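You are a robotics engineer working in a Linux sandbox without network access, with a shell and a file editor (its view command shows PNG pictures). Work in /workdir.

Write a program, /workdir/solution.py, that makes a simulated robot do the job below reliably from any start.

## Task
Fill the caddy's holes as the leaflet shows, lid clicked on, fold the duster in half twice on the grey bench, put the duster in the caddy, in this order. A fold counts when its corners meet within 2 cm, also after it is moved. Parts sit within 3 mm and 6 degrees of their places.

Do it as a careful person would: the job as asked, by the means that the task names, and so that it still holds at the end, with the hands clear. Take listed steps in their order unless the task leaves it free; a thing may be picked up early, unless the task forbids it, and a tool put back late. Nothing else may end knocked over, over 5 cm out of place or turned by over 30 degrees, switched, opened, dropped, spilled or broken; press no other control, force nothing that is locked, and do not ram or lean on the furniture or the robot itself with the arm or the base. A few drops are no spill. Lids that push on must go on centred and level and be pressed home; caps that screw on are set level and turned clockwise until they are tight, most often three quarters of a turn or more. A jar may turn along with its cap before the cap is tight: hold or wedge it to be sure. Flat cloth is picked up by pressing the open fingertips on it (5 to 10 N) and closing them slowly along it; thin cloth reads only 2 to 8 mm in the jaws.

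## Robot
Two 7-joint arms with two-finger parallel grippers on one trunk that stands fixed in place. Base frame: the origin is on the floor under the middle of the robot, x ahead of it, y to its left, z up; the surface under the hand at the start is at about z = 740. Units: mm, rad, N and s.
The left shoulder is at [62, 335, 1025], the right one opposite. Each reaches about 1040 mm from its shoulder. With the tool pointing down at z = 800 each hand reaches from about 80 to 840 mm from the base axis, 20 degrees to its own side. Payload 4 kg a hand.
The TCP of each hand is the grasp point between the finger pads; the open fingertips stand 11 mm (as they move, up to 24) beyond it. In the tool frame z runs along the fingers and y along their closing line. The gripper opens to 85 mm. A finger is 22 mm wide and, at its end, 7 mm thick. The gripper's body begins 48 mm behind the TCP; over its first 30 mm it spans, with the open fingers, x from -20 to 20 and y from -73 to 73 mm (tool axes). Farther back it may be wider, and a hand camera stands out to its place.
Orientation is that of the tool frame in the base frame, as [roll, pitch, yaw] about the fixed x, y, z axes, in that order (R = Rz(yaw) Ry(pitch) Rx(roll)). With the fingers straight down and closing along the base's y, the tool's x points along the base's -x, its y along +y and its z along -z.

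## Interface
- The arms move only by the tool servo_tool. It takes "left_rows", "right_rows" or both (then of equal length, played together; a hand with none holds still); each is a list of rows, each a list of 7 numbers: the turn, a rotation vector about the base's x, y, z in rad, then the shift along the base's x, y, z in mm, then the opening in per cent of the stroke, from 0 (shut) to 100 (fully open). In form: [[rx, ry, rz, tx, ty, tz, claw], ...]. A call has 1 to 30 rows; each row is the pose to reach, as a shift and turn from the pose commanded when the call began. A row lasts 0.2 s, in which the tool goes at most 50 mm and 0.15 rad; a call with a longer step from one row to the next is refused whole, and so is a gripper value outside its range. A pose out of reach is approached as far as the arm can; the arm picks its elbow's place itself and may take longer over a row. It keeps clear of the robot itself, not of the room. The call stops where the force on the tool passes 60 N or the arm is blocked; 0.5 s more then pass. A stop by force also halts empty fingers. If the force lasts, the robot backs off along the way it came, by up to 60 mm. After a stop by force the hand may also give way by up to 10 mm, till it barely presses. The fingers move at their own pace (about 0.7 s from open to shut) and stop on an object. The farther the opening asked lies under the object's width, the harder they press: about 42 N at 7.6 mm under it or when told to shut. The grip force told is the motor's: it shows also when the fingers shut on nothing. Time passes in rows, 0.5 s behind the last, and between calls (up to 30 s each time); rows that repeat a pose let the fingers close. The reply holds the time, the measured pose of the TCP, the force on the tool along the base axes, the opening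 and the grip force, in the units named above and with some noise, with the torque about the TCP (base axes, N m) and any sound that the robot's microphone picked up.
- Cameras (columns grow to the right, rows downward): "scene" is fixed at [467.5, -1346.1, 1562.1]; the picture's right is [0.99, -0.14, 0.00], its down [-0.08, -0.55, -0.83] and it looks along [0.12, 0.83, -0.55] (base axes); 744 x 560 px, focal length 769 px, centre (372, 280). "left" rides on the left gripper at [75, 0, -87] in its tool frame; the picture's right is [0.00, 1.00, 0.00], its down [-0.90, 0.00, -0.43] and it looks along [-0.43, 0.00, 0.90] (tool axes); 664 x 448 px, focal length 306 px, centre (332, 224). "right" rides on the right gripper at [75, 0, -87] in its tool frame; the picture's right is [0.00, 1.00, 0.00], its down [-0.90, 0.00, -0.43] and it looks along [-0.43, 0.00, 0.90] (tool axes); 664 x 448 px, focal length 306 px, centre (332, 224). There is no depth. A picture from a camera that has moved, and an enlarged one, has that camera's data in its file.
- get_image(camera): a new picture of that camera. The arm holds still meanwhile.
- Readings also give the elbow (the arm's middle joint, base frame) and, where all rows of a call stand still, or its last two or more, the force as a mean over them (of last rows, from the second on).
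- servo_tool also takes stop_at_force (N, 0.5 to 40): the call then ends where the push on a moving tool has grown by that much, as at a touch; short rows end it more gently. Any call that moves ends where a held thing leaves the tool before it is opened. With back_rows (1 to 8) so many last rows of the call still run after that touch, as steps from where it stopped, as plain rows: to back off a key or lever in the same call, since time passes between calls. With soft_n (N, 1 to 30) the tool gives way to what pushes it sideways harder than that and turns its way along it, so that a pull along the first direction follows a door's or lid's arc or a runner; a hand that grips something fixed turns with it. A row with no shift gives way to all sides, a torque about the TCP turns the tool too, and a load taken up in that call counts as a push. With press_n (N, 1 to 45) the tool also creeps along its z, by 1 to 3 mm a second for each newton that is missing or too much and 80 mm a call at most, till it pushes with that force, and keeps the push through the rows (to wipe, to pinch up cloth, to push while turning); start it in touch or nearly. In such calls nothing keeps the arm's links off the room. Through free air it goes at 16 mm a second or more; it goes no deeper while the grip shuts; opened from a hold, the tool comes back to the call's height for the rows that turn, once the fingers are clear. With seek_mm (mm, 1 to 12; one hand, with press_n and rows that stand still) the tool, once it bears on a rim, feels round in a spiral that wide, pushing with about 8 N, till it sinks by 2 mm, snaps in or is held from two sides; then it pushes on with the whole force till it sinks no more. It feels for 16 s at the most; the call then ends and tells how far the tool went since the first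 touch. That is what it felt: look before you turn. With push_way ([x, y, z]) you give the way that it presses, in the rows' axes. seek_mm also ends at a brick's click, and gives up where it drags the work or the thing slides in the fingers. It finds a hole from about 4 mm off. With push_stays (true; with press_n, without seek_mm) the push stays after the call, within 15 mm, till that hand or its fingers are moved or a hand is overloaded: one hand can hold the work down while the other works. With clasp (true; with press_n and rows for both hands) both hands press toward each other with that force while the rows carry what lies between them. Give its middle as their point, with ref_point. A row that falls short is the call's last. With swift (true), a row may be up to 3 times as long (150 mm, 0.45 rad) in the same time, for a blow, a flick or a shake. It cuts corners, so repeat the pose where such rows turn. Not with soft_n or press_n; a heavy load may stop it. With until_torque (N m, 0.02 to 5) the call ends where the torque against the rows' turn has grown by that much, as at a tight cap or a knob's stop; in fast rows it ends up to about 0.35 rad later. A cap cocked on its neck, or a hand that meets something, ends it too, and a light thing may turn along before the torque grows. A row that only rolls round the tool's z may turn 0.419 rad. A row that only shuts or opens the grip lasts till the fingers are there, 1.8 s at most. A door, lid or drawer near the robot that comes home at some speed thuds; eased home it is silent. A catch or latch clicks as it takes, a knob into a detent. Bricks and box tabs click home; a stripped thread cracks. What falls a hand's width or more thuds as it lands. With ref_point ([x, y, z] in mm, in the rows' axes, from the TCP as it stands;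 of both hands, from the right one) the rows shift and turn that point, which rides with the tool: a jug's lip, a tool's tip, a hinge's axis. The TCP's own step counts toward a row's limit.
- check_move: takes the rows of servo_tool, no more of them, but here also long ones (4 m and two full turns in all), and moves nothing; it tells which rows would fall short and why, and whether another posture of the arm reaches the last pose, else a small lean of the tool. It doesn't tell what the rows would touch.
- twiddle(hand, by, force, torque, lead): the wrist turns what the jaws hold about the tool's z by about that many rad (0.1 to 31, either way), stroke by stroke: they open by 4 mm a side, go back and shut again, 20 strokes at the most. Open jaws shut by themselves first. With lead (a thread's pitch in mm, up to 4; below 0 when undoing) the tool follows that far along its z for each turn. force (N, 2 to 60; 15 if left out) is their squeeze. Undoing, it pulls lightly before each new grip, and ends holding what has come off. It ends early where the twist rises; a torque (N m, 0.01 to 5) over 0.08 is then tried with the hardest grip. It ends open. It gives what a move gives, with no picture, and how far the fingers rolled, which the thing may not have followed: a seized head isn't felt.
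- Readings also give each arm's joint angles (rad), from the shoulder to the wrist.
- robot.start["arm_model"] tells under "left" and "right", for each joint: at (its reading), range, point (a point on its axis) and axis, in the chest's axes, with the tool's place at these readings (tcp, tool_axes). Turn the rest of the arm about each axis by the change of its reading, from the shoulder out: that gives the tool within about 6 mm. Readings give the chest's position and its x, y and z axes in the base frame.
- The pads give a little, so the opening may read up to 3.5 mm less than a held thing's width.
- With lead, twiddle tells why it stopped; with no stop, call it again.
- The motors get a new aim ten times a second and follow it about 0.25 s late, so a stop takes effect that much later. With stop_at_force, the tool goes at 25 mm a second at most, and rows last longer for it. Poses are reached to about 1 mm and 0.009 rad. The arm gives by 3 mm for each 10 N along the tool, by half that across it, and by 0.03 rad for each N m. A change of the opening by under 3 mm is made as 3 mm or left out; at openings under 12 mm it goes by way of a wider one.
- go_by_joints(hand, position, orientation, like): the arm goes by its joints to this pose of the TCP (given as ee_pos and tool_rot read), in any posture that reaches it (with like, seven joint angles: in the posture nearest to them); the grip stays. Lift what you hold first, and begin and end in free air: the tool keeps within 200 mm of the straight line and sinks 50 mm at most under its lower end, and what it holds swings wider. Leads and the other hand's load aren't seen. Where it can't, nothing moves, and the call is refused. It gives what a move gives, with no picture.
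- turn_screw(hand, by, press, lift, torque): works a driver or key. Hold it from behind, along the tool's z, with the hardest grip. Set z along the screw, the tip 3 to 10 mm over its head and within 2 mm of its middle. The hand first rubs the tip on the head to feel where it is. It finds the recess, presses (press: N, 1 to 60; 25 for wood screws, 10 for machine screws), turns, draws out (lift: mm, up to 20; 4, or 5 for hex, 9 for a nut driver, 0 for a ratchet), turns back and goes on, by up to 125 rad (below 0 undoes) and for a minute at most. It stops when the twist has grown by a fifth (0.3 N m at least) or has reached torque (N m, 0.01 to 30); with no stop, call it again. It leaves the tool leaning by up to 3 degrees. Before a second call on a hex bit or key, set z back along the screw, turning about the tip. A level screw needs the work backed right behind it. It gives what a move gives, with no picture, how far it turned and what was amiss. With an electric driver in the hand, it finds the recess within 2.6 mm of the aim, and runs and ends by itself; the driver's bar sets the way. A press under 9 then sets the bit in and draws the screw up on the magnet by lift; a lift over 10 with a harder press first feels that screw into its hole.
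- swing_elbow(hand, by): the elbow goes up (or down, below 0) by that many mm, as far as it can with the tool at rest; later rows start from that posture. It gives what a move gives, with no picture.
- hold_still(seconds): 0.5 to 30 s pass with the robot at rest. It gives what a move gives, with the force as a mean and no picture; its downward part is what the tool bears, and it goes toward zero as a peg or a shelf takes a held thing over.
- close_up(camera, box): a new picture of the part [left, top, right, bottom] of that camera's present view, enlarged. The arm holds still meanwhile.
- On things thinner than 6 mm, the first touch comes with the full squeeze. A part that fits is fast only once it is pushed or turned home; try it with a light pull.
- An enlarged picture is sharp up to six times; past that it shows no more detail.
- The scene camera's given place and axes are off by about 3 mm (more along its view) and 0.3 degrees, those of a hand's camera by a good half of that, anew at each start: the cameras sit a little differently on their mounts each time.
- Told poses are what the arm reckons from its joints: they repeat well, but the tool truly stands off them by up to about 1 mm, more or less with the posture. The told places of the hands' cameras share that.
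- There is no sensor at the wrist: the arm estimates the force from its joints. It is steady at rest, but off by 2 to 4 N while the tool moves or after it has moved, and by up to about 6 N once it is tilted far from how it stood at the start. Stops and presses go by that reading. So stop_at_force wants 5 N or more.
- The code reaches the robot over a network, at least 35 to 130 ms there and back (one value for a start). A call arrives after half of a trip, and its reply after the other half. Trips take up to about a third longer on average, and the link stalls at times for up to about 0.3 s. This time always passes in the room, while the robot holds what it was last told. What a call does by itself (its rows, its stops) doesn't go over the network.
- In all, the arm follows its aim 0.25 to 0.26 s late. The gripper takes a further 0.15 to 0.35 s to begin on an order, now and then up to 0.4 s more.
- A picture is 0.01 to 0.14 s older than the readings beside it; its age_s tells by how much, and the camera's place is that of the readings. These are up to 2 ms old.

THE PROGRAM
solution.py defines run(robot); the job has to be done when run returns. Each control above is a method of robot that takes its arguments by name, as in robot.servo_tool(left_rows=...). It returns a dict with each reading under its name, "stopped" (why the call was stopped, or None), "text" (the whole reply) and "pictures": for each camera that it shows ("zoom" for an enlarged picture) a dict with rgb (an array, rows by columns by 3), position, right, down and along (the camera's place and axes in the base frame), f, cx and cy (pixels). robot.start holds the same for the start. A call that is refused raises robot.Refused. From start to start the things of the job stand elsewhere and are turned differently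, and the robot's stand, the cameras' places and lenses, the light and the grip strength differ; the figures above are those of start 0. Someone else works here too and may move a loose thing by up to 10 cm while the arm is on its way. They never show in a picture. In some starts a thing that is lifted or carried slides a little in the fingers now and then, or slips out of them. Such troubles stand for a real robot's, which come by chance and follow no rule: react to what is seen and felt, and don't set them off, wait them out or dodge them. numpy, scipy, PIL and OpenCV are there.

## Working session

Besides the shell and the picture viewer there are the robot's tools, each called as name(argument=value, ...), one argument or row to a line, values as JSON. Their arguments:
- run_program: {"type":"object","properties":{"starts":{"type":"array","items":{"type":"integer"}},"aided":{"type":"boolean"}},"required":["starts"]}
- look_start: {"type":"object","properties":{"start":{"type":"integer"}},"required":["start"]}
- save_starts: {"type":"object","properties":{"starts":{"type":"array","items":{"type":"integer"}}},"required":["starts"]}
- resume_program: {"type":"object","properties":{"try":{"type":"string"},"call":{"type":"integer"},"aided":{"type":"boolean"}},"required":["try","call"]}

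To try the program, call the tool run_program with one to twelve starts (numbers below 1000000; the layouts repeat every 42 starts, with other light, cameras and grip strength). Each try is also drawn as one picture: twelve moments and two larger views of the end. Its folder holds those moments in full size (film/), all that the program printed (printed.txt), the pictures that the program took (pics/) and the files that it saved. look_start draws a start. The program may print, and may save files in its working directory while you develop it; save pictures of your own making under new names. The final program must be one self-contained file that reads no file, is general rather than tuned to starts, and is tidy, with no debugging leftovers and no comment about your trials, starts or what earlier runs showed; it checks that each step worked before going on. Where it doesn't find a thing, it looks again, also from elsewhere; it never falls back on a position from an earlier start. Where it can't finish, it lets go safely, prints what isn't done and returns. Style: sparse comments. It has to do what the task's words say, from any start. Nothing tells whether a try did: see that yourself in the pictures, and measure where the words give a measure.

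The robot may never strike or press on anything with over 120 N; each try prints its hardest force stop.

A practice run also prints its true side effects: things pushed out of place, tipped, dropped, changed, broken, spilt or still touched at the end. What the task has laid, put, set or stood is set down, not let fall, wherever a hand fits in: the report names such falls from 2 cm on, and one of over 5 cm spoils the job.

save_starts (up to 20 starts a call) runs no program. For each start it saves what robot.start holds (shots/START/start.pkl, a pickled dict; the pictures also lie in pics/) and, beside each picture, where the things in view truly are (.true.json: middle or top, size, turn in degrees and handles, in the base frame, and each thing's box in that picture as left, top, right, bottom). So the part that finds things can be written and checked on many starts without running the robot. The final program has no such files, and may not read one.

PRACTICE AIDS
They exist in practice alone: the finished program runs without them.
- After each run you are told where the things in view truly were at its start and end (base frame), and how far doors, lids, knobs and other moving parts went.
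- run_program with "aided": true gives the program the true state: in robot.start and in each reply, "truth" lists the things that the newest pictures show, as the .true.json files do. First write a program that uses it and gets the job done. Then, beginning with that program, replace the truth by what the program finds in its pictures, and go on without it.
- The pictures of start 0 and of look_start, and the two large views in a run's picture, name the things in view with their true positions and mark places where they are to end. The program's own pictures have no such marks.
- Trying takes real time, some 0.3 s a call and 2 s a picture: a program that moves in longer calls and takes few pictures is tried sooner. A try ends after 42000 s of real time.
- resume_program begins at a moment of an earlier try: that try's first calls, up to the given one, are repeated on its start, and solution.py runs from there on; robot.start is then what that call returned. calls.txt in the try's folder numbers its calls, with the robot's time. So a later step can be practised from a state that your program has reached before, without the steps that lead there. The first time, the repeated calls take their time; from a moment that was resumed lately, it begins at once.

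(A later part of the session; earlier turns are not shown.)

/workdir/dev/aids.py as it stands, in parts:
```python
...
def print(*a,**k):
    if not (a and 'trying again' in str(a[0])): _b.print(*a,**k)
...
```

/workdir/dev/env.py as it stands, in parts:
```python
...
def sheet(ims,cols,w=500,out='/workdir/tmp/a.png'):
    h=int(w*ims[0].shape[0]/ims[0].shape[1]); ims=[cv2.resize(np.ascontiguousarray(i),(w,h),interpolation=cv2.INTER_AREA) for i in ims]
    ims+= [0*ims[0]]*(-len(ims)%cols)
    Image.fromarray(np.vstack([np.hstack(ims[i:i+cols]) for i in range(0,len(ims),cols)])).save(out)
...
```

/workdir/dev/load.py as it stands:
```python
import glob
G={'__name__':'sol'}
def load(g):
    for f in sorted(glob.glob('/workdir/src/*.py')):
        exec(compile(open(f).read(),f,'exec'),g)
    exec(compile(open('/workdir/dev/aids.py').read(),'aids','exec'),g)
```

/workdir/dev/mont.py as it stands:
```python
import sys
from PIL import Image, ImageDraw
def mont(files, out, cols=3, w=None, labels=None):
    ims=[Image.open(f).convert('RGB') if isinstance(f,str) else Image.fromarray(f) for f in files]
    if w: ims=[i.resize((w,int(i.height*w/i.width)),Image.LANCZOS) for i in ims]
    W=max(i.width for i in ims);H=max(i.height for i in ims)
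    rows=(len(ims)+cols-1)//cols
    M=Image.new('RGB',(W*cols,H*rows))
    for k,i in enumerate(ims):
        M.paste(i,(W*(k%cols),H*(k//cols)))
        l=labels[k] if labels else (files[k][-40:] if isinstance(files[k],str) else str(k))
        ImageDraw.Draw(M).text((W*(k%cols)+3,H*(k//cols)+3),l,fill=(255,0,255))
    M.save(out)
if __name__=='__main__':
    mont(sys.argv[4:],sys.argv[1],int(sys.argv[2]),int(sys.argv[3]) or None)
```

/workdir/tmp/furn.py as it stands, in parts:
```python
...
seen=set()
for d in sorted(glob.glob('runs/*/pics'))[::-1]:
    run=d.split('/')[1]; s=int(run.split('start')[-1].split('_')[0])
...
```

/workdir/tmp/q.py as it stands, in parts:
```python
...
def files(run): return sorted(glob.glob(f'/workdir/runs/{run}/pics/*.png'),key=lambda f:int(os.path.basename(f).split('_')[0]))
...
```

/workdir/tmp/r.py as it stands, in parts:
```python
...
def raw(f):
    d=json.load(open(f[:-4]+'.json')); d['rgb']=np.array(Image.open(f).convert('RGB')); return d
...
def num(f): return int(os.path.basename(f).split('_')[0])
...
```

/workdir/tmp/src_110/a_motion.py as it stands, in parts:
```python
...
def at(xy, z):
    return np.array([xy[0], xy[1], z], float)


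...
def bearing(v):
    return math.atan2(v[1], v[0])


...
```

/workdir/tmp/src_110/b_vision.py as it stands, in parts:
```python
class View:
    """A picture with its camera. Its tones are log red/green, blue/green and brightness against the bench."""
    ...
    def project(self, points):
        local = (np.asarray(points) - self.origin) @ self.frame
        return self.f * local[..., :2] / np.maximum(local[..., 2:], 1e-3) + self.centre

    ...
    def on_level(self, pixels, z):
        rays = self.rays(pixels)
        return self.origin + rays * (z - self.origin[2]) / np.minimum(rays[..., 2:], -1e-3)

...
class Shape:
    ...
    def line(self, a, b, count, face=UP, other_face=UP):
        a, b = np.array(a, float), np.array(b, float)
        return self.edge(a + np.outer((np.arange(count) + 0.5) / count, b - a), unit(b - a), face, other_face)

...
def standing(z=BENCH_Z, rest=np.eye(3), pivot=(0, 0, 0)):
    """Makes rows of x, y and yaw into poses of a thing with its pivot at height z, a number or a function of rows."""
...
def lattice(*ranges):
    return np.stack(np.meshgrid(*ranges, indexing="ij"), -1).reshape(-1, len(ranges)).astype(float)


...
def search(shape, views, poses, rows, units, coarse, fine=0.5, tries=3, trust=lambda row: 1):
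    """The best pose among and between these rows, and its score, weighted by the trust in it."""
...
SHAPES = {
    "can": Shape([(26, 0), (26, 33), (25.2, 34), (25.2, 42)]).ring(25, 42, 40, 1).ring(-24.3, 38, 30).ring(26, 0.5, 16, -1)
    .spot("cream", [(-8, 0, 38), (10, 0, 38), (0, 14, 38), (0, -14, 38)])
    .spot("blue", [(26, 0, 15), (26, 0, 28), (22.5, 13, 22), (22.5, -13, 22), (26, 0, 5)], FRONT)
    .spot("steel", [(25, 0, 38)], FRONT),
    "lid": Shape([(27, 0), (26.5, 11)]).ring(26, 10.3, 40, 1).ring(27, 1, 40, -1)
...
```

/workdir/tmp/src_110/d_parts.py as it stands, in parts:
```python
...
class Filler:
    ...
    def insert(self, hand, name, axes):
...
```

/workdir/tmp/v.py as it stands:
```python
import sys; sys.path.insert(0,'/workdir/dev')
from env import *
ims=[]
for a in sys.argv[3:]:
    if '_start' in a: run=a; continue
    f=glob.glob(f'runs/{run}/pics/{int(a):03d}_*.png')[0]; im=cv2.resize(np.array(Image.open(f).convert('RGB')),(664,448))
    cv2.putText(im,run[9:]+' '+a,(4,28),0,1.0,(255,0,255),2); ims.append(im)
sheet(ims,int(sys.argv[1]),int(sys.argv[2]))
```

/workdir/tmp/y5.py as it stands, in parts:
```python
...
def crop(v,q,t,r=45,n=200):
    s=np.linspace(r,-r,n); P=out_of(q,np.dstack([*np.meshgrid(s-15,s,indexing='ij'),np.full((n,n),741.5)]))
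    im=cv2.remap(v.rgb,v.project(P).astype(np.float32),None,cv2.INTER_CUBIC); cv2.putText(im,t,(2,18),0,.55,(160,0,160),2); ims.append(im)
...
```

```bash
cd /workdir && python3 tmp/v.py 3 500 111_start516 20 25 30 49 67 82 90 100 117 && sed -n 1,110p runs/111_start516/calls.txt | cut -c1-140
```

```text
1 6.7 s servo_tool
2 6.8 s get_image
3 6.9 s get_image
4 7.1 s get_image
5 9.3 s close_up
6 9.6 s close_up
7 11.1 s servo_tool
8 11.2 s get_image
9 12.9 s swing_elbow
10 14.3 s servo_tool
11 21.4 s go_by_joints
12 22.7 s servo_tool
13 22.8 s get_image
14 35.1 s servo_tool
15 37.1 s servo_tool
16 37.3 s close_up
17 38.2 s servo_tool
18 40.4 s servo_tool
19 42.0 s servo_tool
20 42.1 s close_up
21 44.7 s servo_tool
22 44.8 s get_image
23 48.4 s servo_tool
24 48.5 s close_up
25 49.4 s servo_tool
26 51.6 s servo_tool
27 52.4 s servo_tool
28 55.2 s servo_tool
29 56.2 s servo_tool
30 60.3 s servo_tool
31 61.1 s servo_tool
32 63.2 s servo_tool
33 63.3 s get_image
34 65.2 s servo_tool
35 65.3 s get_image
36 67.8 s servo_tool
37 67.9 s get_image
38 74.2 s servo_tool
39 74.3 s close_up
40 75.2 s servo_tool
41 77.9 s servo_tool
42 78.8 s servo_tool
43 81.6 s servo_tool
44 82.6 s servo_tool
45 89.7 s servo_tool
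46 89.8 s close_up
47 91.9 s servo_tool
48 94.1 s servo_tool
49 96.0 s servo_tool
50 98.2 s swing_elbow
51 105.9 s servo_tool
52 107.9 s servo_tool
53 108.1 s close_up
54 109.0 s servo_tool
55 111.7 s servo_tool
56 112.6 s servo_tool
57 114.6 s servo_tool
58 115.6 s servo_tool
59 120.5 s servo_tool
60 120.6 s close_up
61 122.8 s servo_tool
62 125.5 s servo_tool
63 127.1 s servo_tool
64 129.7 s servo_tool
65 129.8 s close_up
66 130.7 s servo_tool
67 132.8 s servo_tool
68 133.8 s servo_tool
69 135.8 s servo_tool
70 136.8 s servo_tool
71 139.5 s servo_tool
72 139.6 s close_up
73 139.7 s close_up
74 141.1 s servo_tool
75 143.7 s servo_tool
76 144.6 s servo_tool
77 146.0 s servo_tool
78 147.2 s servo_tool
79 149.4 s servo_tool
80 151.0 s servo_tool
81 151.2 s close_up
82 154.2 s servo_tool
83 154.3 s get_image
84 154.4 s close_up
85 158.1 s swing_elbow
86 163.2 s servo_tool
87 163.3 s close_up
88 164.2 s servo_tool
89 166.2 s servo_tool
90 167.0 s servo_tool
91 169.4 s servo_tool
92 170.5 s servo_tool
93 176.5 s servo_tool
94 176.6 s close_up
95 176.8 s close_up
96 178.1 s servo_tool
97 180.8 s servo_tool
98 182.2 s servo_tool
99 183.0 s servo_tool
100 199.9 s servo_tool
101 202.5 s servo_tool
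102 203.9 s servo_tool
103 206.6 s servo_tool
104 207.6 s servo_tool
105 208.8 s servo_tool
106 210.2 s servo_tool
107 227.1 s servo_tool
108 228.5 s servo_tool
109 229.9 s servo_tool
110 232.0 s servo_tool
```

View /workdir/tmp/a.png

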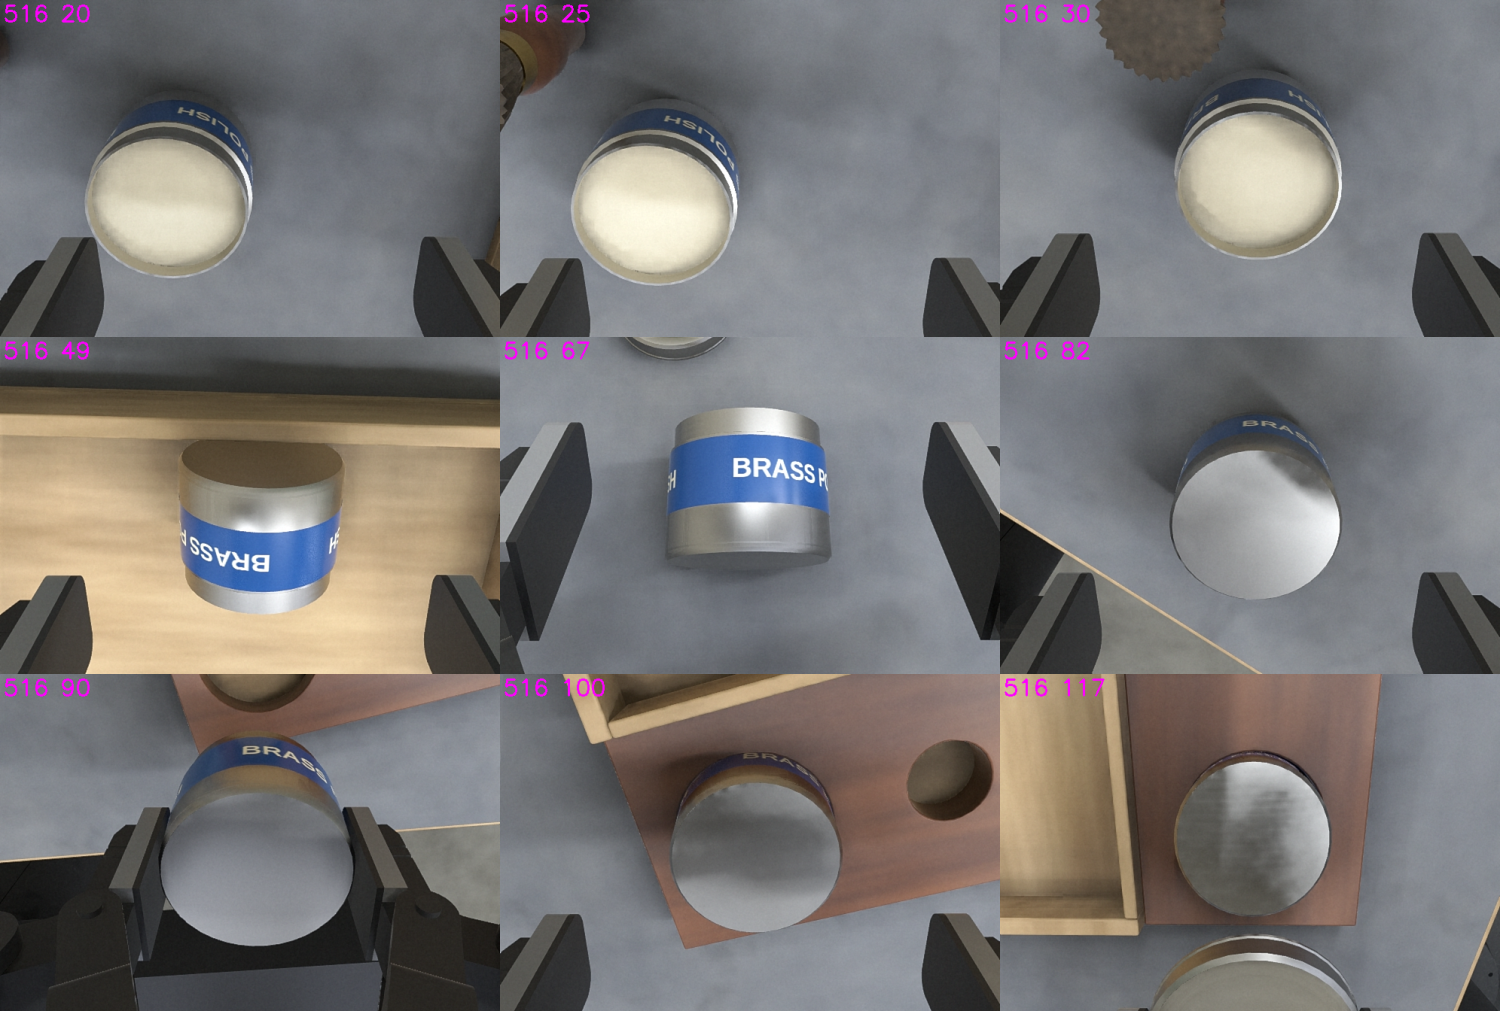

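```bash
cd /workdir && tar xf keep/094_33.tar --skip-old-files; ls runs/094_start33/pics | grep png | head -70 | tr '\n' ' '; echo; grep -n -i "can\b" runs/094_start33/printed.txt | head -40; cat dev/env.py; cat tmp/q.py; ls shots | tr '\n' ' '
```

```text
000_left.png 000_right.png 000_scene.png 003_left.png 004_right.png 005_scene.png 006_zoom.png 007_zoom.png 009_left.png 012_right.png 016_zoom.png 027_right.png 030_right.png 032_right.png 035_zoom.png 037_zoom.png 039_right.png 042_right.png 044_right.png 047_right.png 049_right.png 053_left.png 056_left.png 058_right.png 061_right.png 064_right.png 066_right.png 069_left.png 071_left.png 075_right.png 078_right.png 080_right.png 083_right.png 085_right.png 088_right.png 091_left.png 094_left.png 097_right.png 099_right.png 103_right.png 105_right.png 108_left.png 110_left.png 112_right.png 115_right.png 
1:Stopping: the can was not found.
2:Not done: the can is not in its place.
import sys,pickle,json,glob,os; sys.path.insert(0,'/workdir/dev')
import load; load.load(globals())
from mont import mont
from PIL import Image
def mkview(d):
    v=View.__new__(View); v.__dict__.update(d); return v
def fileview(png):
    d=json.load(open(png[:-4]+'.json')); d['rgb']=np.array(Image.open(png).convert('RGB')); return View(d)
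def true_of(s):
    T={}
    for k in (s%42,s%42+42,s%42+84):
        for f in glob.glob(f'/workdir/shots/{k}/pics/*.true.json'):
            for t in json.load(open(f))['things']: T[t['name']]=t
    return T
def mkview(d,cast=None):
    return View(dict(rgb=d['rgb'],position=d['origin'],right=d['frame'][:,0],down=d['frame'][:,1],along=d['frame'][:,2],f=d['f'],cx=d['centre'][0]+.5,cy=d['centre'][1]+.5),cast)
def draw(im,v,shape,origins,axes,col=(0,255,0),k=1):
    p,t,seen=shape.outline(v,origins,axes)
    for q in v.project(p[0][seen[0]]):
        if abs(q).max()<5000: cv2.circle(im,tuple(np.round(((q+.5)*k-.5)*16).astype(int).tolist()),16,col,-1,cv2.LINE_AA,4)
    return im
def runviews(run):
    out={}
    with open(f'/workdir/runs/{run}/views.pkl','rb') as f:
        while True:
            try: r=pickle.load(f)
            except EOFError: break
            out[r[0]]=r
    return out
def runfile(run,n):
    fs=sorted(f for f in glob.glob(f'/workdir/runs/{run}/pics/*.png') if not os.path.basename(f).startswith('000_'))
    fs.sort(key=lambda f:int(os.path.basename(f).split('_')[0]))
    ks=sorted(runviews(run)); return fs[len(fs)-len(ks)+ks.index(n)]
def runview(run,n):
    r=runviews(run)[n]; f=runfile(run,n)
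    d=json.load(open(f[:-4]+'.json')); d['rgb']=np.array(Image.open(f).convert('RGB')); v=View(d,r[3])
    if r[2]: v.ride(*r[2])
    v.state=r[4]; v.cam=r[1]; v.hand=r[2]
    return v
def sheet(ims,cols,w=500,out='/workdir/tmp/a.png'):
    h=int(w*ims[0].shape[0]/ims[0].shape[1]); ims=[cv2.resize(np.ascontiguousarray(i),(w,h),interpolation=cv2.INTER_AREA) for i in ims]
    ims+= [0*ims[0]]*(-len(ims)%cols)
    Image.fromarray(np.vstack([np.hstack(ims[i:i+cols]) for i in range(0,len(ims),cols)])).save(out)
def layout(s):
    b,c,l,d,parts,box=pickle.load(open('/workdir/tmp/layouts.pkl','rb'))[s%42]
    p=Workplace(None); p.bench,p.caddy,p.leaflet=b,c,l; p.duster=d; p.start_parts=parts; p.box=box
    p.parts={n:(at(out_of(c,HOLES[n]),CADDY_FLOOR),np.eye(3)) for n in HOLES}
    return p
def plan_im(p,polys=(),label=''):
    im=np.full((200,300,3),255,np.uint8); f=lambda q:np.c_[160-np.array(q)[:,1]/6.2,195-np.array(q)[:,0]/6.2].astype(np.int32)
    R=lambda fr,a,b,c=None:out_of(fr,[(a,b),(-a,b),(-a,-b if c is None else c),(a,-b if c is None else c)])
    cv2.polylines(im,[f(R(p.bench,360,620))],True,(0,0,0)); cv2.fillPoly(im,[f(R(p.caddy,113,155))],(200,150,90)); cv2.fillPoly(im,[f(R(p.caddy,113,-71,-155))],(130,60,30)); cv2.fillPoly(im,[f(R(p.leaflet,210,100))],(150,150,255))
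    cv2.fillPoly(im,[f(p.box)],(240,220,0))
    for q in f(list(p.start_parts.values())): cv2.circle(im,tuple(q.tolist()),3,(0,0,200),-1)
    for h in HANDS: cv2.circle(im,tuple(f([SHOULDER[h]])[0].tolist()),int(712/6.2),(0,180,0))
    for q in polys: cv2.polylines(im,[f(q)],True,(255,0,0))
    cv2.putText(im,label,(2,12),0,0.45,(255,0,255)); return im
def looks(run,cams=('left',),r=260,mark=True):
    ims=[]
    for n,rec in sorted(runviews(run).items()):
        if rec[1] not in cams: continue
        v=runview(run,n); t=[t for t in v.state.get('truth') or [] if t['name']=='duster']
        if rec[1]=='scene':
            h=v.rgb.shape[0]; im=cv2.resize(v.rgb[:,(v.rgb.shape[1]-h)//2:][:,:h],(520,520))
        else:
            y=v.yellow()
            if y.sum()<800 or v.origin[2]<1000 or v.f>345: continue
            c=v.on_level(np.argwhere(y).mean(0)[::-1],742) if not t else t[0]['centre']
            s=np.linspace(r,-r,520); P=at(c,742)+np.dstack([*np.meshgrid(s,s,indexing='ij'),np.zeros((520,520))])
            im=cv2.remap(v.rgb,v.project(P).astype(np.float32),None,cv2.INTER_CUBIC)
            if t and mark:
                for i,k in enumerate(t[0]['own_corners']):
                    q=v.on_level(v.project(np.array(k)),742); cv2.circle(im,(int(260-(q[1]-c[1])*260/r),int(260-(q[0]-c[0])*260/r)),4,[(255,0,0),(0,160,0),(0,0,255),(255,255,255)][i],-1)
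        cv2.putText(im,'%s %d'%(run,n),(4,22),0,0.7,(255,0,255),2); ims.append(im)
    return ims
_runview0=runview
_KEEP={}
def runview(run,n):
    f='/workdir/keep/%s.pkl'%run
    if run not in _KEEP: _KEEP.clear(); _KEEP[run]=pickle.load(open(f,'rb')) if os.path.exists(f) else {}
    if n not in _KEEP[run]: return _runview0(run,n)
    png,d,r=_KEEP[run][n]; import io
    d=dict(d); d['rgb']=np.array(Image.open(io.BytesIO(png)).convert('RGB')); v=View(d,r[3])
    if r[2]: v.ride(*r[2])
    v.state=r[4]; v.cam=r[1]; v.hand=r[2]
    return v
def keep(run,ns):
    rv=runviews(run); out={}
    for n in ns:
        if n in rv: f=runfile(run,n); out[n]=(open(f,'rb').read(),json.load(open(f[:-4]+'.json')),rv[n])
    pickle.dump(out,open('/workdir/keep/%s.pkl'%run,'wb'))
import sys; sys.path.insert(0,'/workdir/dev')
from env import *
def files(run): return sorted(glob.glob(f'/workdir/runs/{run}/pics/*.png'),key=lambda f:int(os.path.basename(f).split('_')[0]))
if __name__=='__main__':
  ims=[]
  for a in sys.argv[3:]:
    if 'start' in a: r=a; continue
    lo,_,hi=a.partition('-')
    for f in files(r):
        b=os.path.basename(f)
        if int(lo)<=int(b.split('_')[0])<=int(hi or lo):
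            im=np.array(Image.open(f).convert('RGB')); cv2.putText(im,b[:-4],(4,32),0,1.1,(255,0,255),2); ims.append(im)
  sheet(ims,int(sys.argv[1]),int(sys.argv[2]))
0 1 10 11 12 13 14 15 16 17 18 19 2 20 21 22 23 24 25 26 27 28 29 3 30 31 32 33 34 35 36 37 38 39 4 40 41 42 43 44 5 6 7 8 84 9 
```

```bash
cd /workdir && cat src/a_motion.py; cat src/i_run.py; cat tmp/stub_full.py; cat dev/aids.py; cat tmp/stub_lost.py
```

```text
import collections
import contextlib
import copy
import itertools
import math

import cv2
import numpy as np
from scipy import ndimage, optimize
from scipy.spatial.transform import Rotation

HANDS = ("left", "right")
OTHER = {"left": "right", "right": "left"}
SIDE = {"left": 1.0, "right": -1.0}
SHOULDER = {"left": np.array([60.0, 330.0, 1025.0]), "right": np.array([60.0, -330.0, 1025.0])}
UPPER_ARM, FOREARM, WRIST_TO_TCP = 421.0, 314.5, 309.5
WRIST_REACH = 712.0
MAST_ROOM = 95.0
STROKE = 85.0
CAMERA_AT = np.array([75.0, 0.0, -87.3])
CAMERA_AXES = np.array([[0.0, 1.0, 0.0], [-0.9022, 0.0, -0.4313], [-0.4313, 0.0, 0.9022]]).T
BENCH_Z = 740.0
UP = np.array([0.0, 0.0, 1.0])


class Failed(Exception):
    """A step that did not work."""


def unit(v):
    v = np.asarray(v, float)
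    return v / max(norm(v), 1e-9)


def norm(v):
    return math.hypot(*v)


def wrap(a, period=2 * math.pi):
    return (a + period / 2) % period - period / 2


def at(xy, z):
    return np.array([xy[0], xy[1], z], float)


def way(angle):
    return np.array([math.cos(angle), math.sin(angle)])


def bearing(v):
    return math.atan2(v[1], v[0])


def across(v):
    return np.array([-v[1], v[0]])


def turn(vector):
    return Rotation.from_rotvec(vector).as_matrix()


def tool_axes(heading, pitch=0.0):
    """Fingers down with the camera towards heading; pitch swings the fingertips that way."""
    c, s, cp, sp = math.cos(heading), math.sin(heading), math.cos(pitch), math.sin(pitch)
    return np.array([[c * cp, s, c * sp], [s * cp, -c, s * sp], [sp, 0.0, -cp]])


def leaning(heading, lean):
    """Like tool_axes, with the fingertips swung along the level vector lean by its length."""
    return turn([lean[1], -lean[0], 0.0]) @ tool_axes(heading)


def split_axes(axes):
    """The heading and the lean of a tool orientation."""
    z = axes[:, 2]
    lean = unit(z[:2]) * math.atan2(norm(z[:2]), -z[2])
    return math.atan2(axes[1, 0] + axes[0, 1], axes[0, 0] - axes[1, 1]), lean


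def wrist_of(hand, pos, axes):
    return np.asarray(pos) - WRIST_TO_TCP * axes[:, 2] - SHOULDER[hand]


def wrist_roll(hand, pos, axes, joints=None):
    """How far the camera is turned from pointing away from the shoulder."""
    spin, bend, roll = (plain_posture(hand, pos, axes) if joints is None else joints)[4:]
    rough = -SIDE[hand] * (roll + spin * max(math.cos(bend), 0))
    return rough + wrap(split_axes(axes)[0] - bearing(wrist_of(hand, pos, axes)) - rough)


def hinge(index, angle):
    """The turn of one joint: even joints roll about the link, odd ones bend it."""
    c, s = math.cos(angle), math.sin(angle)
    return np.array([[c, 0, s], [0, 1, 0], [-s, 0, c]] if index % 2 else [[c, -s, 0], [s, c, 0], [0, 0, 1]])


def senses(hand):
    return np.array([-SIDE[hand], 1, SIDE[hand], 1, SIDE[hand], 1, SIDE[hand]])


def chain(hand, joints):
    """The places and axes of an arm's joints, and the pose of its tool."""
    frame, point, points, axes = np.eye(3), SHOULDER[hand], [], []
    for index, (sense, length) in enumerate(zip(senses(hand), (0, 0, UPPER_ARM, 0, FOREARM, 0, WRIST_TO_TCP))):
        points.append(point)
        axes.append(sense * frame[:, 2 - index % 2])
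        frame = frame @ hinge(index, sense * joints[index])
        point = point + length * frame[:, 2]
    return np.array(points), np.array(axes), point, frame * [-1, -1, 1]


def rehearse(hand, joints, poses):
    """The postures that an arm takes on its way through these closely spaced poses."""
    postures = []
    for pos, axes in poses:
        for _ in range(2):
            points, hinges, tcp, tool = chain(hand, joints)
            jacobian = np.r_[np.cross(hinges, tcp - points).T / 1000, hinges.T]
            error = np.r_[(pos - tcp) / 1000, np.cross(tool.T, axes.T).sum(0) / 2]
            joints = joints + jacobian.T @ np.linalg.solve(jacobian @ jacobian.T + 1e-4 * np.eye(6), error)
        postures.append(joints)
    return postures


def ball_joint(frame):
    """The roll, bend and roll that make up a turn."""
    return bearing(frame[:, 2]), math.acos(max(-1, min(1, frame[2, 2]))), math.atan2(frame[2, 1], -frame[2, 0])


def plain_posture(hand, pos, axes, swivel=0.0):
    """The joint angles for a pose with the elbow straight up, or swung outward by swivel."""
    wrist = wrist_of(hand, pos, axes)
    span, rise = norm(wrist), math.atan2(wrist[2], norm(wrist[:2]))
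    lift, dip = (math.acos(max(-1, min(1, (a * a + span * span - b * b) / (2 * a * span))))
                 for a, b in ((UPPER_ARM, FOREARM), (FOREARM, UPPER_ARM)))
    shoulder = bearing(wrist), math.pi / 2 - rise - lift, 0
    upper = hinge(0, shoulder[0]) @ hinge(1, shoulder[1])
    if swivel:
        upper = turn(-SIDE[hand] * swivel * unit(wrist)) @ upper
        shoulder = ball_joint(upper)
    return senses(hand) * [*shoulder, lift + dip, *ball_joint((upper @ hinge(1, lift + dip)).T @ axes * [-1, -1, 1])]


def backhand_posture(hand, pos, axes, swivel):
    """Like plain_posture, with the wrist bent the other way."""
    return wrap(plain_posture(hand, pos, axes, swivel) * [1, 1, 1, 1, 1, -1, 1] + [0, 0, 0, 0, math.pi, 0, math.pi])


def joint_strain(joints):
    """Zero for an easy posture, one or more near the end of a joint's range or with a joint stretched straight."""
    swing, _, twist, elbow, spin, bend, roll = joints
    return max(0.0, 1 + max((0.51 - elbow) / 0.53, (elbow - 2.46) / 0.14, (0.2 - bend) / 0.25, (bend - 1.96) / 0.2,
                            (abs(roll) - 2.6) / 0.7, (max(abs(spin), abs(twist), abs(swing) + 0.6) - 2.5) / 0.8))


def strain(hand, pos, axes):
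    wrist, joints = wrist_of(hand, pos, axes), plain_posture(hand, pos, axes)
    return max(joint_strain(joints), 1 + (norm(wrist) - WRIST_REACH) / 70, 1 + (170 - norm(wrist[:2])) / 60,
               1 + (0.06 - joints[1]) / 0.15, 1 + (MAST_ROOM - norm((wrist + SHOULDER[hand])[:2])) / 60)


def fingertip(width):
    """How far the fingertips stand beyond the TCP at this opening."""
    return math.sqrt(57.15 ** 2 - (width / 2 - 4.9) ** 2) - 32.4


def eased(count):
    t = np.arange(1, count + 1) / count
    return 0.5 * t + 0.25 * (1 - np.cos(math.pi * t))


class Rig:
    """The robot's arms and cameras, in absolute poses and millimetres of opening."""

    def __init__(self, robot):
        self.robot = robot
        self.state = dict(robot.start)
        self.claw = {hand: STROKE for hand in HANDS}
        self.mount = {hand: np.zeros(3) for hand in HANDS}
        self.cast = {}
        self.lens = {}
        self.sounds = ""

    def call(self, name, **arguments):
        try:
            reply = getattr(self.robot, name)(**arguments)
        except self.robot.Refused as refusal:
            raise Failed(f"the robot refused {name}") from refusal
        self.state.update(reply)
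        self.sounds += str(reply.get("heard", ""))
        return reply

    def pos(self, hand):
        return np.array(self.state[hand + "_ee_pos"], float)

    def axes(self, hand):
        return Rotation.from_euler("xyz", self.state[hand + "_tool_rot"]).as_matrix()

    def width(self, hand):
        return self.state[hand + "_width"]

    def is_loaded(self, hand):
        return self.width(hand) > self.claw[hand] + 4

    def force(self, hand):
        return np.array(self.state[hand + "_ft_force"], float)

    def joints(self, hand):
        return np.array(self.state[hand + "_joint angles"], float)

    def roll(self, hand):
        return wrist_roll(hand, self.pos(hand), self.axes(hand), self.joints(hand))

    def play(self, tracks, **options):
        """Runs lists of (position, axes, opening), one for each hand, at five a second."""
        count = len(next(iter(tracks.values())))
        origin = {hand: (self.pos(hand), self.axes(hand)) for hand in tracks}
        for first in range(0, count, 30):
            rows = {}
            for hand, track in tracks.items():
                pos, axes = origin[hand]
                part = track[first:first + 30]
                rows[hand + "_rows"] = [
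                    [*map(float, Rotation.from_matrix(r @ axes.T).as_rotvec()), *map(float, p - pos),
                     float(np.clip(100 * w / STROKE, 0, 100))] for p, r, w in part]
                origin[hand] = part[-1][:2]
                self.claw[hand] = part[-1][2]
            reply = self.call("servo_tool", **rows, **options)
            if reply["stopped"]:
                break
        return reply

    def leg(self, hand, start, goal, roll):
        """The straight way between two poses that keeps the wrist in range, and its length in rows."""
        heading, lean = split_axes(start[1])
        goal_heading, goal_lean = split_axes(goal[1])
        swing = wrap(bearing(wrist_of(hand, *goal)) - bearing(wrist_of(hand, *start)))
        rough = wrist_roll(hand, *goal) - roll + swing
        spin = wrap(goal_heading - heading)
        if abs(spin) > 0.15 and self.joints(hand)[5] > -0.3:
            spin = rough + wrap(spin - rough)

        def pose(t):
            return start[0] + t * (goal[0] - start[0]), leaning(heading + t * spin, lean + t * (goal_lean - lean))
        return pose, norm(goal[0] - start[0]), abs(spin) + norm(goal_lean - lean)

    def legs(self, hand, goals):
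        start, roll = (self.pos(hand), self.axes(hand)), self.roll(hand)
        for pos, axes in goals:
            goal = start[0] if pos is None else np.asarray(pos, float), start[1] if axes is None else axes
            yield self.leg(hand, start, goal, roll)
            start, roll = goal, wrist_roll(hand, *goal) if axes is not None else roll

    def poses_along(self, hand, goals):
        return [pose(t) for pose, length, angle in self.legs(hand, goals)
                for t in np.linspace(0, 1, 2 + int(length / 20 + angle / 0.2))]

    def follow(self, routes, claws=None, speed=185.0, **options):
        """Takes the hands together through their lists of (position, axes); None keeps what a hand has."""
        tracks = {hand: [] for hand in routes}
        claws = {**self.claw, **{hand: w for hand, w in (claws or {}).items() if w is not None}}
        for legs in zip(*(self.legs(hand, goals) for hand, goals in routes.items())):
            count = max(math.ceil(max(length / (0.2 * speed), angle / 0.112, 1)) for _, length, angle in legs)
            for hand, (pose, _, _) in zip(routes, legs):
                tracks[hand] += [(*pose(t), claws[hand]) for t in eased(count)]
        return self.play(tracks, **options)

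    def reach(self, routes, claws=None, speed=185.0):
        """Like follow, where the hands have to arrive."""
        self.follow(routes, claws, speed)
        if not all(self.is_at(hand, *poses[-1], 12) for hand, poses in routes.items()):
            raise Failed("the hands did not reach their places")

    def move(self, hand, pos=None, axes=None, claw=None, **options):
        return self.follow({hand: [(pos, axes)]}, {hand: claw}, **options)

    def shift(self, hand, by, **options):
        return self.move(hand, self.pos(hand) + by, **options)

    def jaws(self, openings, rows=1, **options):
        """Takes the jaws of each hand to an opening, evenly over so many rows."""
        tracks = {hand: [(self.pos(hand), self.axes(hand), w)
                         for w in np.linspace(self.claw[hand], goal, rows + 1)[1:]]
                  for hand, goal in openings.items()}
        return self.play({hand: track + track[-1:] * 2 for hand, track in tracks.items()}, **options)

    def look(self, camera, box=None):
        if box is None:
            picture = self.call("get_image", camera=camera)["pictures"][camera]
        else:
            picture = self.call("close_up", camera=camera, box=[int(b) for b in box])["pictures"]["zoom"]
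        return self.view_of(camera, picture)

    def peer(self, hand, point, radius):
        """An enlarged picture from a hand of what lies round a point."""
        local = CAMERA_AXES.T @ (self.axes(hand).T @ (point - self.pos(hand)) - CAMERA_AT)
        lens = self.lens[hand]
        half = np.minimum(lens.size / lens.size[1] * max(radius * lens.f / local[2], 40), lens.size / 2)
        middle = np.clip(lens.f * local[:2] / local[2] + lens.centre, half, lens.size - half)
        return self.look(hand, [*(middle - half), *(middle + half)])

    def unwind(self, hand, pos, axes, posture=None):
        """Goes to a pose by the joints, into a posture or else with the elbow up."""
        posture = plain_posture(hand, pos, axes) if posture is None else posture
        self.call("go_by_joints", hand=hand, position=[float(p) for p in pos], like=posture.tolist(),
                  orientation=[float(a) for a in Rotation.from_matrix(axes).as_euler("xyz")])

    def is_at(self, hand, pos, axes, within=6.0):
        return norm(self.pos(hand) - pos) < within and Rotation.from_matrix(self.axes(hand) @ axes.T).magnitude() < 0.05

    def view_of(self, camera, picture):
        view = View(picture, self.cast.get(camera))
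        if camera in HANDS:
            view.ride(self.pos(camera), self.axes(camera), self.width(camera), self.mount[camera])
            self.lens.setdefault(camera, view)
        return view
def stand_clear(place):
    """Sets down what the hands still hold and parks them."""
    for hand in HANDS:
        with contextlib.suppress(Failed):
            place.unload(hand)
            place.park(hand)


def run(robot):
    place = Workplace(Rig(robot))
    filler, duster_is_away = Filler(place), False
    try:
        place.find_parts(place.survey())
        filler.fill()
        stand_clear(place)
        dev_filled(place)
        Duster(place).put_away()
        duster_is_away = True
        filler.fill()
    except Failed as trouble:
        print(f"Stopping: {trouble}.")
    finally:
        stand_clear(place)
    for name in PARTS:
        if name not in filler.fitted:
            print(f"Not done: the {name} is not in its place.")
    if not duster_is_away:
        print("Not done: the duster does not lie folded twice in the caddy.")
import os; os.environ['OPENBLAS_NUM_THREADS']='1'
import sys; sys.path.insert(0,'/workdir/dev')
import load; load.load(globals())
_run=run
def run(robot):
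    try:
        if robot.start['clock']<1: return _run(robot)
        place=restore(robot)
        d=Duster(place); d.__dict__.update(place.extra or {})
        d.put_away()
    except Enough: pass
import time as _time, pickle as _pickle
np.set_printoptions(precision=1,suppress=True,linewidth=200)
def truth(rig,name):
    for t in rig.state.get('truth') or []:
        if t['name']==name: return t
def corners(rig):
    t=truth(rig,'duster')
    return None if t is None else np.array(t['own_corners'])
def zoom_scene(rig,p,r=250):
    v=View(rig.robot.start['pictures']['scene']) if 'scene' in rig.robot.start['pictures'] else View(_pickle.load(open('/workdir/shots/%d/start.pkl'%(startno()%42),'rb'))['pictures']['scene'])
    rig._sv=v
    c=v.project(p); s=r*v.f/norm(p-v.origin)
    return rig.look('scene',[max(0,c[0]-s*1.33),max(0,c[1]-s),min(744,c[0]+s*1.33),min(560,c[1]+s)])
def show(rig,tag):
    t=truth(rig,'duster')
    print(tag,'t=%.0f'%rig.state['clock'],'real %.0f'%(_time.time()-_T0),'w',rig.width('left'),rig.width('right'),None if t is None else (np.array(t['own_corners']).astype(int).tolist(),t['lies_open'],{k:v for k,v in t.items() if k not in('name','centre','corners','own_corners','lies_open','box')}),rig.state['stopped'] or '')
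_T0=_time.time()
_RIG=[None]
def note(*a):
    r=_RIG[0]
    s=' '.join(('%.2f'%x if isinstance(x,float) else np.array2string(x,precision=2 if abs(x).max()<20 else 1) if isinstance(x,np.ndarray) and x.size else str(x)) for x in a).replace('\n','')
    if r is None: print(s); return
    with open('notes.txt','a') as f: f.write('[%d t%.0f] %s\n'%(getattr(r,'_n',0),r.state.get('clock',0),s))
_STD=('clock','left_','right_','chest','left joints','right joints','taken')
_call0=Rig.call
def _call(self,name,**a):
    _RIG[0]=self; self._n=getattr(self,'_n',0)+1; t0=_time.time()
    try: r=_call0(self,name,**a)
    except Exception as e:
        note('REFUSED',name,str(e.__cause__)[:300]); raise
    extra=' | '.join(l for l in r['text'].split('\n') if not l.startswith(_STD) and 'times; it has' not in l and not (l.startswith('hardest press') and l==getattr(self,'_hp',None)))
    for l in r['text'].split('\n'):
        if l.startswith('hardest press'): self._hp=l
    hs=[h for h in HANDS if h+'_rows' in a or a.get('hand')==h]
    with open('trace.txt','a') as f:
        f.write('%d t%.1f (%.0fs) %s %s '%(self._n,self.state['clock'],_time.time()-_T0,name,{k:(len(v) if k.endswith('_rows') and isinstance(v,list) else v) for k,v in a.items()}))
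        for h in hs:
            hd,ln=split_axes(self.axes(h)); f.write('%s %s hd%.0f lean%s w%.1f F%s J%s '%(h[0],self.pos(h),math.degrees(hd),np.round(np.degrees(ln)),self.width(h),self.force(h),np.array(self.state[h+'_joint angles'])))
        t=truth(self,'duster')
        if t and hs: f.write(' C%s'%np.array(t['own_corners']).astype(int).tolist())
        f.write(' '+extra+'\n')
    if extra and 'changed by as much as was asked' not in extra and not (extra.startswith('stops so far') and '|' not in extra): note('  >>',extra[:260])
    if 'camera' in a:
        c=a['camera']
        with open('views.pkl','ab') as f: _pickle.dump((self._n,c,(self.pos(c),self.axes(c),self.width(c),self.mount[c]) if c in HANDS else None,self.cast.get(c),{k:v for k,v in self.state.items() if k not in('pictures','text','arm_model')}),f)
    return r
Rig.call=_call
def checkpoint(place,tag,extra=None):
    r=place.rig
    _pickle.dump(dict(n=r._n,extra=extra,sig=np.r_[r.pos('left'),r.pos('right'),r.state['clock']],lens={h:__import__('types').SimpleNamespace(size=v.size,f=v.f,centre=v.centre) for h,v in r.lens.items()},claw=r.claw,mount=r.mount,cast=r.cast,place={k:v for k,v in place.__dict__.items() if k!='rig'}),open('cp_%s.pkl'%tag,'wb'))
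    note('CHECKPOINT',tag)
TN={'can':'blue polish can','lid':'can lid','stick':'white lime stick','bar':'red rouge bar','brush':'dabbing brush'}
def true_hold(rig,hand,name,origin,axes):
    t=truth(rig,TN[name])
    if not t: return ''
    d=np.array(t['centre'])-origin-SIZES[name][1]/2*axes[:,2]
    return 'TRUE(tool) %s tilt %s pitch %.1f'%(rig.axes(hand).T@d,t['tilt'],rig.axes(hand)[2,0])
def restore(robot):
    import glob
    for f in sorted(glob.glob('/workdir/runs/*/cp_*.pkl'))[::-1]:
        d=_pickle.load(open(f,'rb'))
        if 'sig' in d and abs(np.array(d['sig'])-np.r_[robot.start['left_ee_pos'],robot.start['right_ee_pos'],robot.start['clock']]).max()<2.5:
            r=Rig(robot); r.claw,r.mount,r.cast,r.lens,r._n=d['claw'],d['mount'],d['cast'],d['lens'],d['n']
            p=Workplace(r); p.__dict__.update(d['place']); p.extra=d.get('extra'); _RIG[0]=r; note('restored',f); return p
def cnote(c,tag):
    t=truth(c.rig,'duster'); k=np.array(t['own_corners'])
    note(tag,k.astype(int).tolist(),'sides',[int(norm(k[i]-k[i-1])) for i in range(4)],'open',t['lies_open'],'top',t['top_z'],'w',c.rig.width('left'),c.rig.width('right'))
def startno():
    import os,re
    return int(re.search(r'start(\d+)',os.getcwd()).group(1))

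def tipinfo(rig,t):
    k=corners(rig); d=np.linalg.norm(k[:,:2]-t[:2],axis=1); j=int(d.argmin())
    return (j,int(d[j]))
def expno():
    n=int(open('/workdir/tmp/exp').read()); open('/workdir/tmp/exp','w').write(str(n+1)); return n
def true_gap(rig,folds):
    k=corners(rig); D=np.linalg.norm(k[:,None]-k,axis=2)
    return float(D.max() if folds==2 else min(max(D[0,1],D[2,3]),max(D[0,3],D[1,2])))
class Enough(Exception): pass
def dev_neat(d,outline,frame,size):
    rig=d.rig; d.count=getattr(d,'count',0)+1; tray=d.place.ground(frame)!=BENCH_Z
    checkpoint(d.place,'f%d_%d'%(d.folds+tray,d.count),{k:v for k,v in d.__dict__.items() if k in('middle','folds','open_way')})
    g=true_gap(rig,d.folds) if d.folds else 0
    note('NEAT',d.folds+tray,size,float(outline.area/size.prod()),True,'gap',g)
    print('%d:%s'%(d.folds+tray,'%d'%g if d.folds else '%.2f'%(outline.area/CLOTH**2)),end=' ')
    if d.folds+tray<3 and (_time.time()-_T0>DEV_LIMIT+600*(d.folds>0 and g<20) ): raise Enough()
def dev_gap(d,corner,z,est):
    note('SEEN',d.folds,corner,z,est,true_gap(d.rig,d.folds)); print('(%.0f)'%est,end=' ')
def dev_filled(place):
    print('filled',end=' | '); checkpoint(place,'filled')
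DEV_LIMIT=6500
import builtins as _b
def print(*a,**k):
    if not (a and 'trying again' in str(a[0])): _b.print(*a,**k)
def dev_held(h):
    for hd in HANDS:
        if h.rig.claw[hd]<3: h.rig.peer(hd,h.tip(hd),50)
    cnote(h,'HELD %s %s'%(h.tip('left'),h.tip('right')))
def dev_trouble(d,t):
    note('TROUBLE',t); d.troubles=getattr(d,'troubles',[])+[str(t)]
    if len(d.troubles)>7 and len(set(d.troubles[-8:]))==1: raise Enough()
def tz(rig,name):
    t=truth(rig,TN[name]); return t and (t['centre'][2],t.get('tilt'))
def dev_passes(d,o,chosen=None):
    T=o.tips(); d.kinds={'C':list(d.corner_pairs(o,T)),'H':d.hem_pairs(o,T)}
    if chosen is not None and chosen.spots:
        k=[k for k,v in d.kinds.items() if any(np.allclose(p.start,chosen.start) for p in v)][0]; print(k,end=' ')
        note('KINDS',k,*['%s %.1f'%(k,min([p.cost for p in v],default=99)) for k,v in d.kinds.items()])
def dev_say(t): print(t,end=' '); note('SAY',t)
def dev_glance(d,o,hand):
    d.rig.peer(hand,at(o.middle,CLOTH_Z),230)
    cnote(d,'LOOK 0 area %.2f GLANCE'%(o.area/CLOTH**2)); print('%.2f'%(o.area/CLOTH**2),end=' ')
import os; os.environ['OPENBLAS_NUM_THREADS']='1'
import sys; sys.path.insert(0,'/workdir/dev')
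import load; load.load(globals())
def run(robot):
    robot.start['pictures']={h:robot.get_image(camera=h)['pictures'][h] for h in HANDS}
    place=Workplace(Rig(robot)); place.extra=None
    place.find_parts(place.survey())
    f=Filler(place); name={25:'stick',101:'stick'}.get(startno(),'brush')
    place.parts.pop(name,None)
    for n in PARTS[:PARTS.index(name)]: place.parts[n]=f.seat(n); f.fitted.add(n)
    f.fill()
    for h in HANDS: place.park(h)
    print(len(f.fitted))
```

```bash
cd /workdir && cat > tmp/c1.py <<'E'
import sys; sys.path.insert(0,'/workdir/tmp')
from r import *
def castof(run,side):
    f=[f for f in files(run) if side in f and num(f)>0][0]
    return View(raw(f)).cast
def zoomview(run,f):
    d=raw(f); return d
if __name__=='__main__':
  ims=[]
  runs=sorted(os.path.basename(os.path.dirname(p)) for p in glob.glob('runs/*/pics') if os.listdir(p))
  print(runs)
  for run in runs:
    zs=[f for f in files(run) if 'zoom' in f and num(f)>8]
    if not zs: continue
    f=zs[0]; v=View(raw(f)); c=v.on_level(v.size/2,765)
    rows=at(c,0)+lattice(np.arange(-25,26,2.5),np.arange(-25,26,2.5),[0])
    row,score=search(SHAPES['can'],[v],standing(),rows,(1,1,0),1.5,0.4,2)
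    b=bearing(v.origin[:2]-row[:2]); A=b+np.linspace(-0.9,0.9,200); Z=np.linspace(45,-5,200)
    P=np.dstack([row[0]+26*np.cos(A)[None]+0*Z[:,None],row[1]+26*np.sin(A)[None]+0*Z[:,None],740+Z[:,None]+0*A[None]])
    im=cv2.remap(v.rgb,v.project(P).astype(np.float32),None,cv2.INTER_CUBIC)
    for z in (0,10,20,30,40): cv2.line(im,(0,(45-z)*4),(14,(45-z)*4),(255,0,0))
    cv2.putText(im,'%s %.2f'%(run[9:],score),(20,195),0,0.6,(255,0,255),2); ims.append(im)
  sheet(ims,7,200)
E
python3 tmp/c1.py
```

```text
['083_start84', '083_start85', '083_start86', '083_start87', '083_start88', '083_start89', '083_start90', '083_start91', '083_start92', '083_start93', '084_start25', '084_start26', '084_start31', '084_start32', '084_start33', '084_start34', '084_start35', '084_start37', '084_start38', '084_start43', '084_start45', '084_start60', '085_start33', '086_start100', '086_start101', '086_start102', '086_start103', '086_start104', '086_start105', '086_start106', '086_start107', '086_start108', '086_start111', '086_start112', '086_start113', '087_start105', '088_start104', '089_start104', '090_start104', '091_start104', '092_start104', '093_start104', '094_start100', '094_start101', '094_start104', '094_start105', '094_start108', '094_start25', '094_start26', '094_start31', '094_start32', '094_start33', '094_start34', '094_start36', '095_start100', '095_start101', '095_start104', '095_start105', '095_start25', '095_start26', '095_start3', '095_start31', '095_start32', '095_start33', '095_start34', '095_start36', '096_start100', '096_start101', '096_start104', '096_start105', '096_start25', '096_start26', '096_start3', '096_start31', '096_start32', '096_start33', '096_start34', '096_start36', '097_start211', '097_start213', '097_start219', '097_start228', '097_start230', '097_start231',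 '097_start234', '097_start236', '097_start241', '097_start243', '097_start246', '097_start249', '098_start25', '099_start236', '100_start36', '101_start300', '101_start301', '101_start302', '101_start303', '101_start304', '101_start305', '101_start306', '101_start307', '101_start308', '101_start309', '101_start310', '101_start311', '102_start105', '103_start105', '104_start421', '104_start422', '104_start429', '104_start434', '104_start435', '104_start436', '104_start437', '104_start440', '104_start444', '104_start453', '104_start455', '104_start458', '105_start462', '105_start464', '105_start465', '105_start466', '105_start469', '105_start470', '105_start477', '105_start480', '105_start486', '105_start488', '105_start493', '105_start495', '106_start504', '106_start505', '106_start506', '106_start507', '106_start508', '106_start509', '106_start510', '106_start511', '106_start512', '106_start513', '106_start514', '106_start515', '107_start513', '108_start513', '109_start513', '110_start547', '110_start549', '110_start555', '110_start564', '110_start585', '110_start589', '110_start591', '110_start597', '110_start606', '110_start627', '111_start516', '111_start517', '111_start518', '111_start519', '111_start520', '111_start521', '111_start522', '111_start523', '111_start524', '111_start525', '111_start526', '111_start527']
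```

View /workdir/tmp/a.png

```text
read_image /workdir/tmp/a.png failed: ret.returncode=1, ret.stderr=b'convert: the picture is 1400x4800 pixels; each side may be at most 4096\n'
```

```bash
cd /workdir && python3 -c "
from PIL import Image
im=Image.open('tmp/a.png'); a=im.crop((0,3400,1400,4800)).resize((1050,1050)); a.save('tmp/a.png')"; du -sh runs; df -h . | tail -1
```

```text
8.1G	runs
/dev/vda        252G   15G   67G  18% /
```

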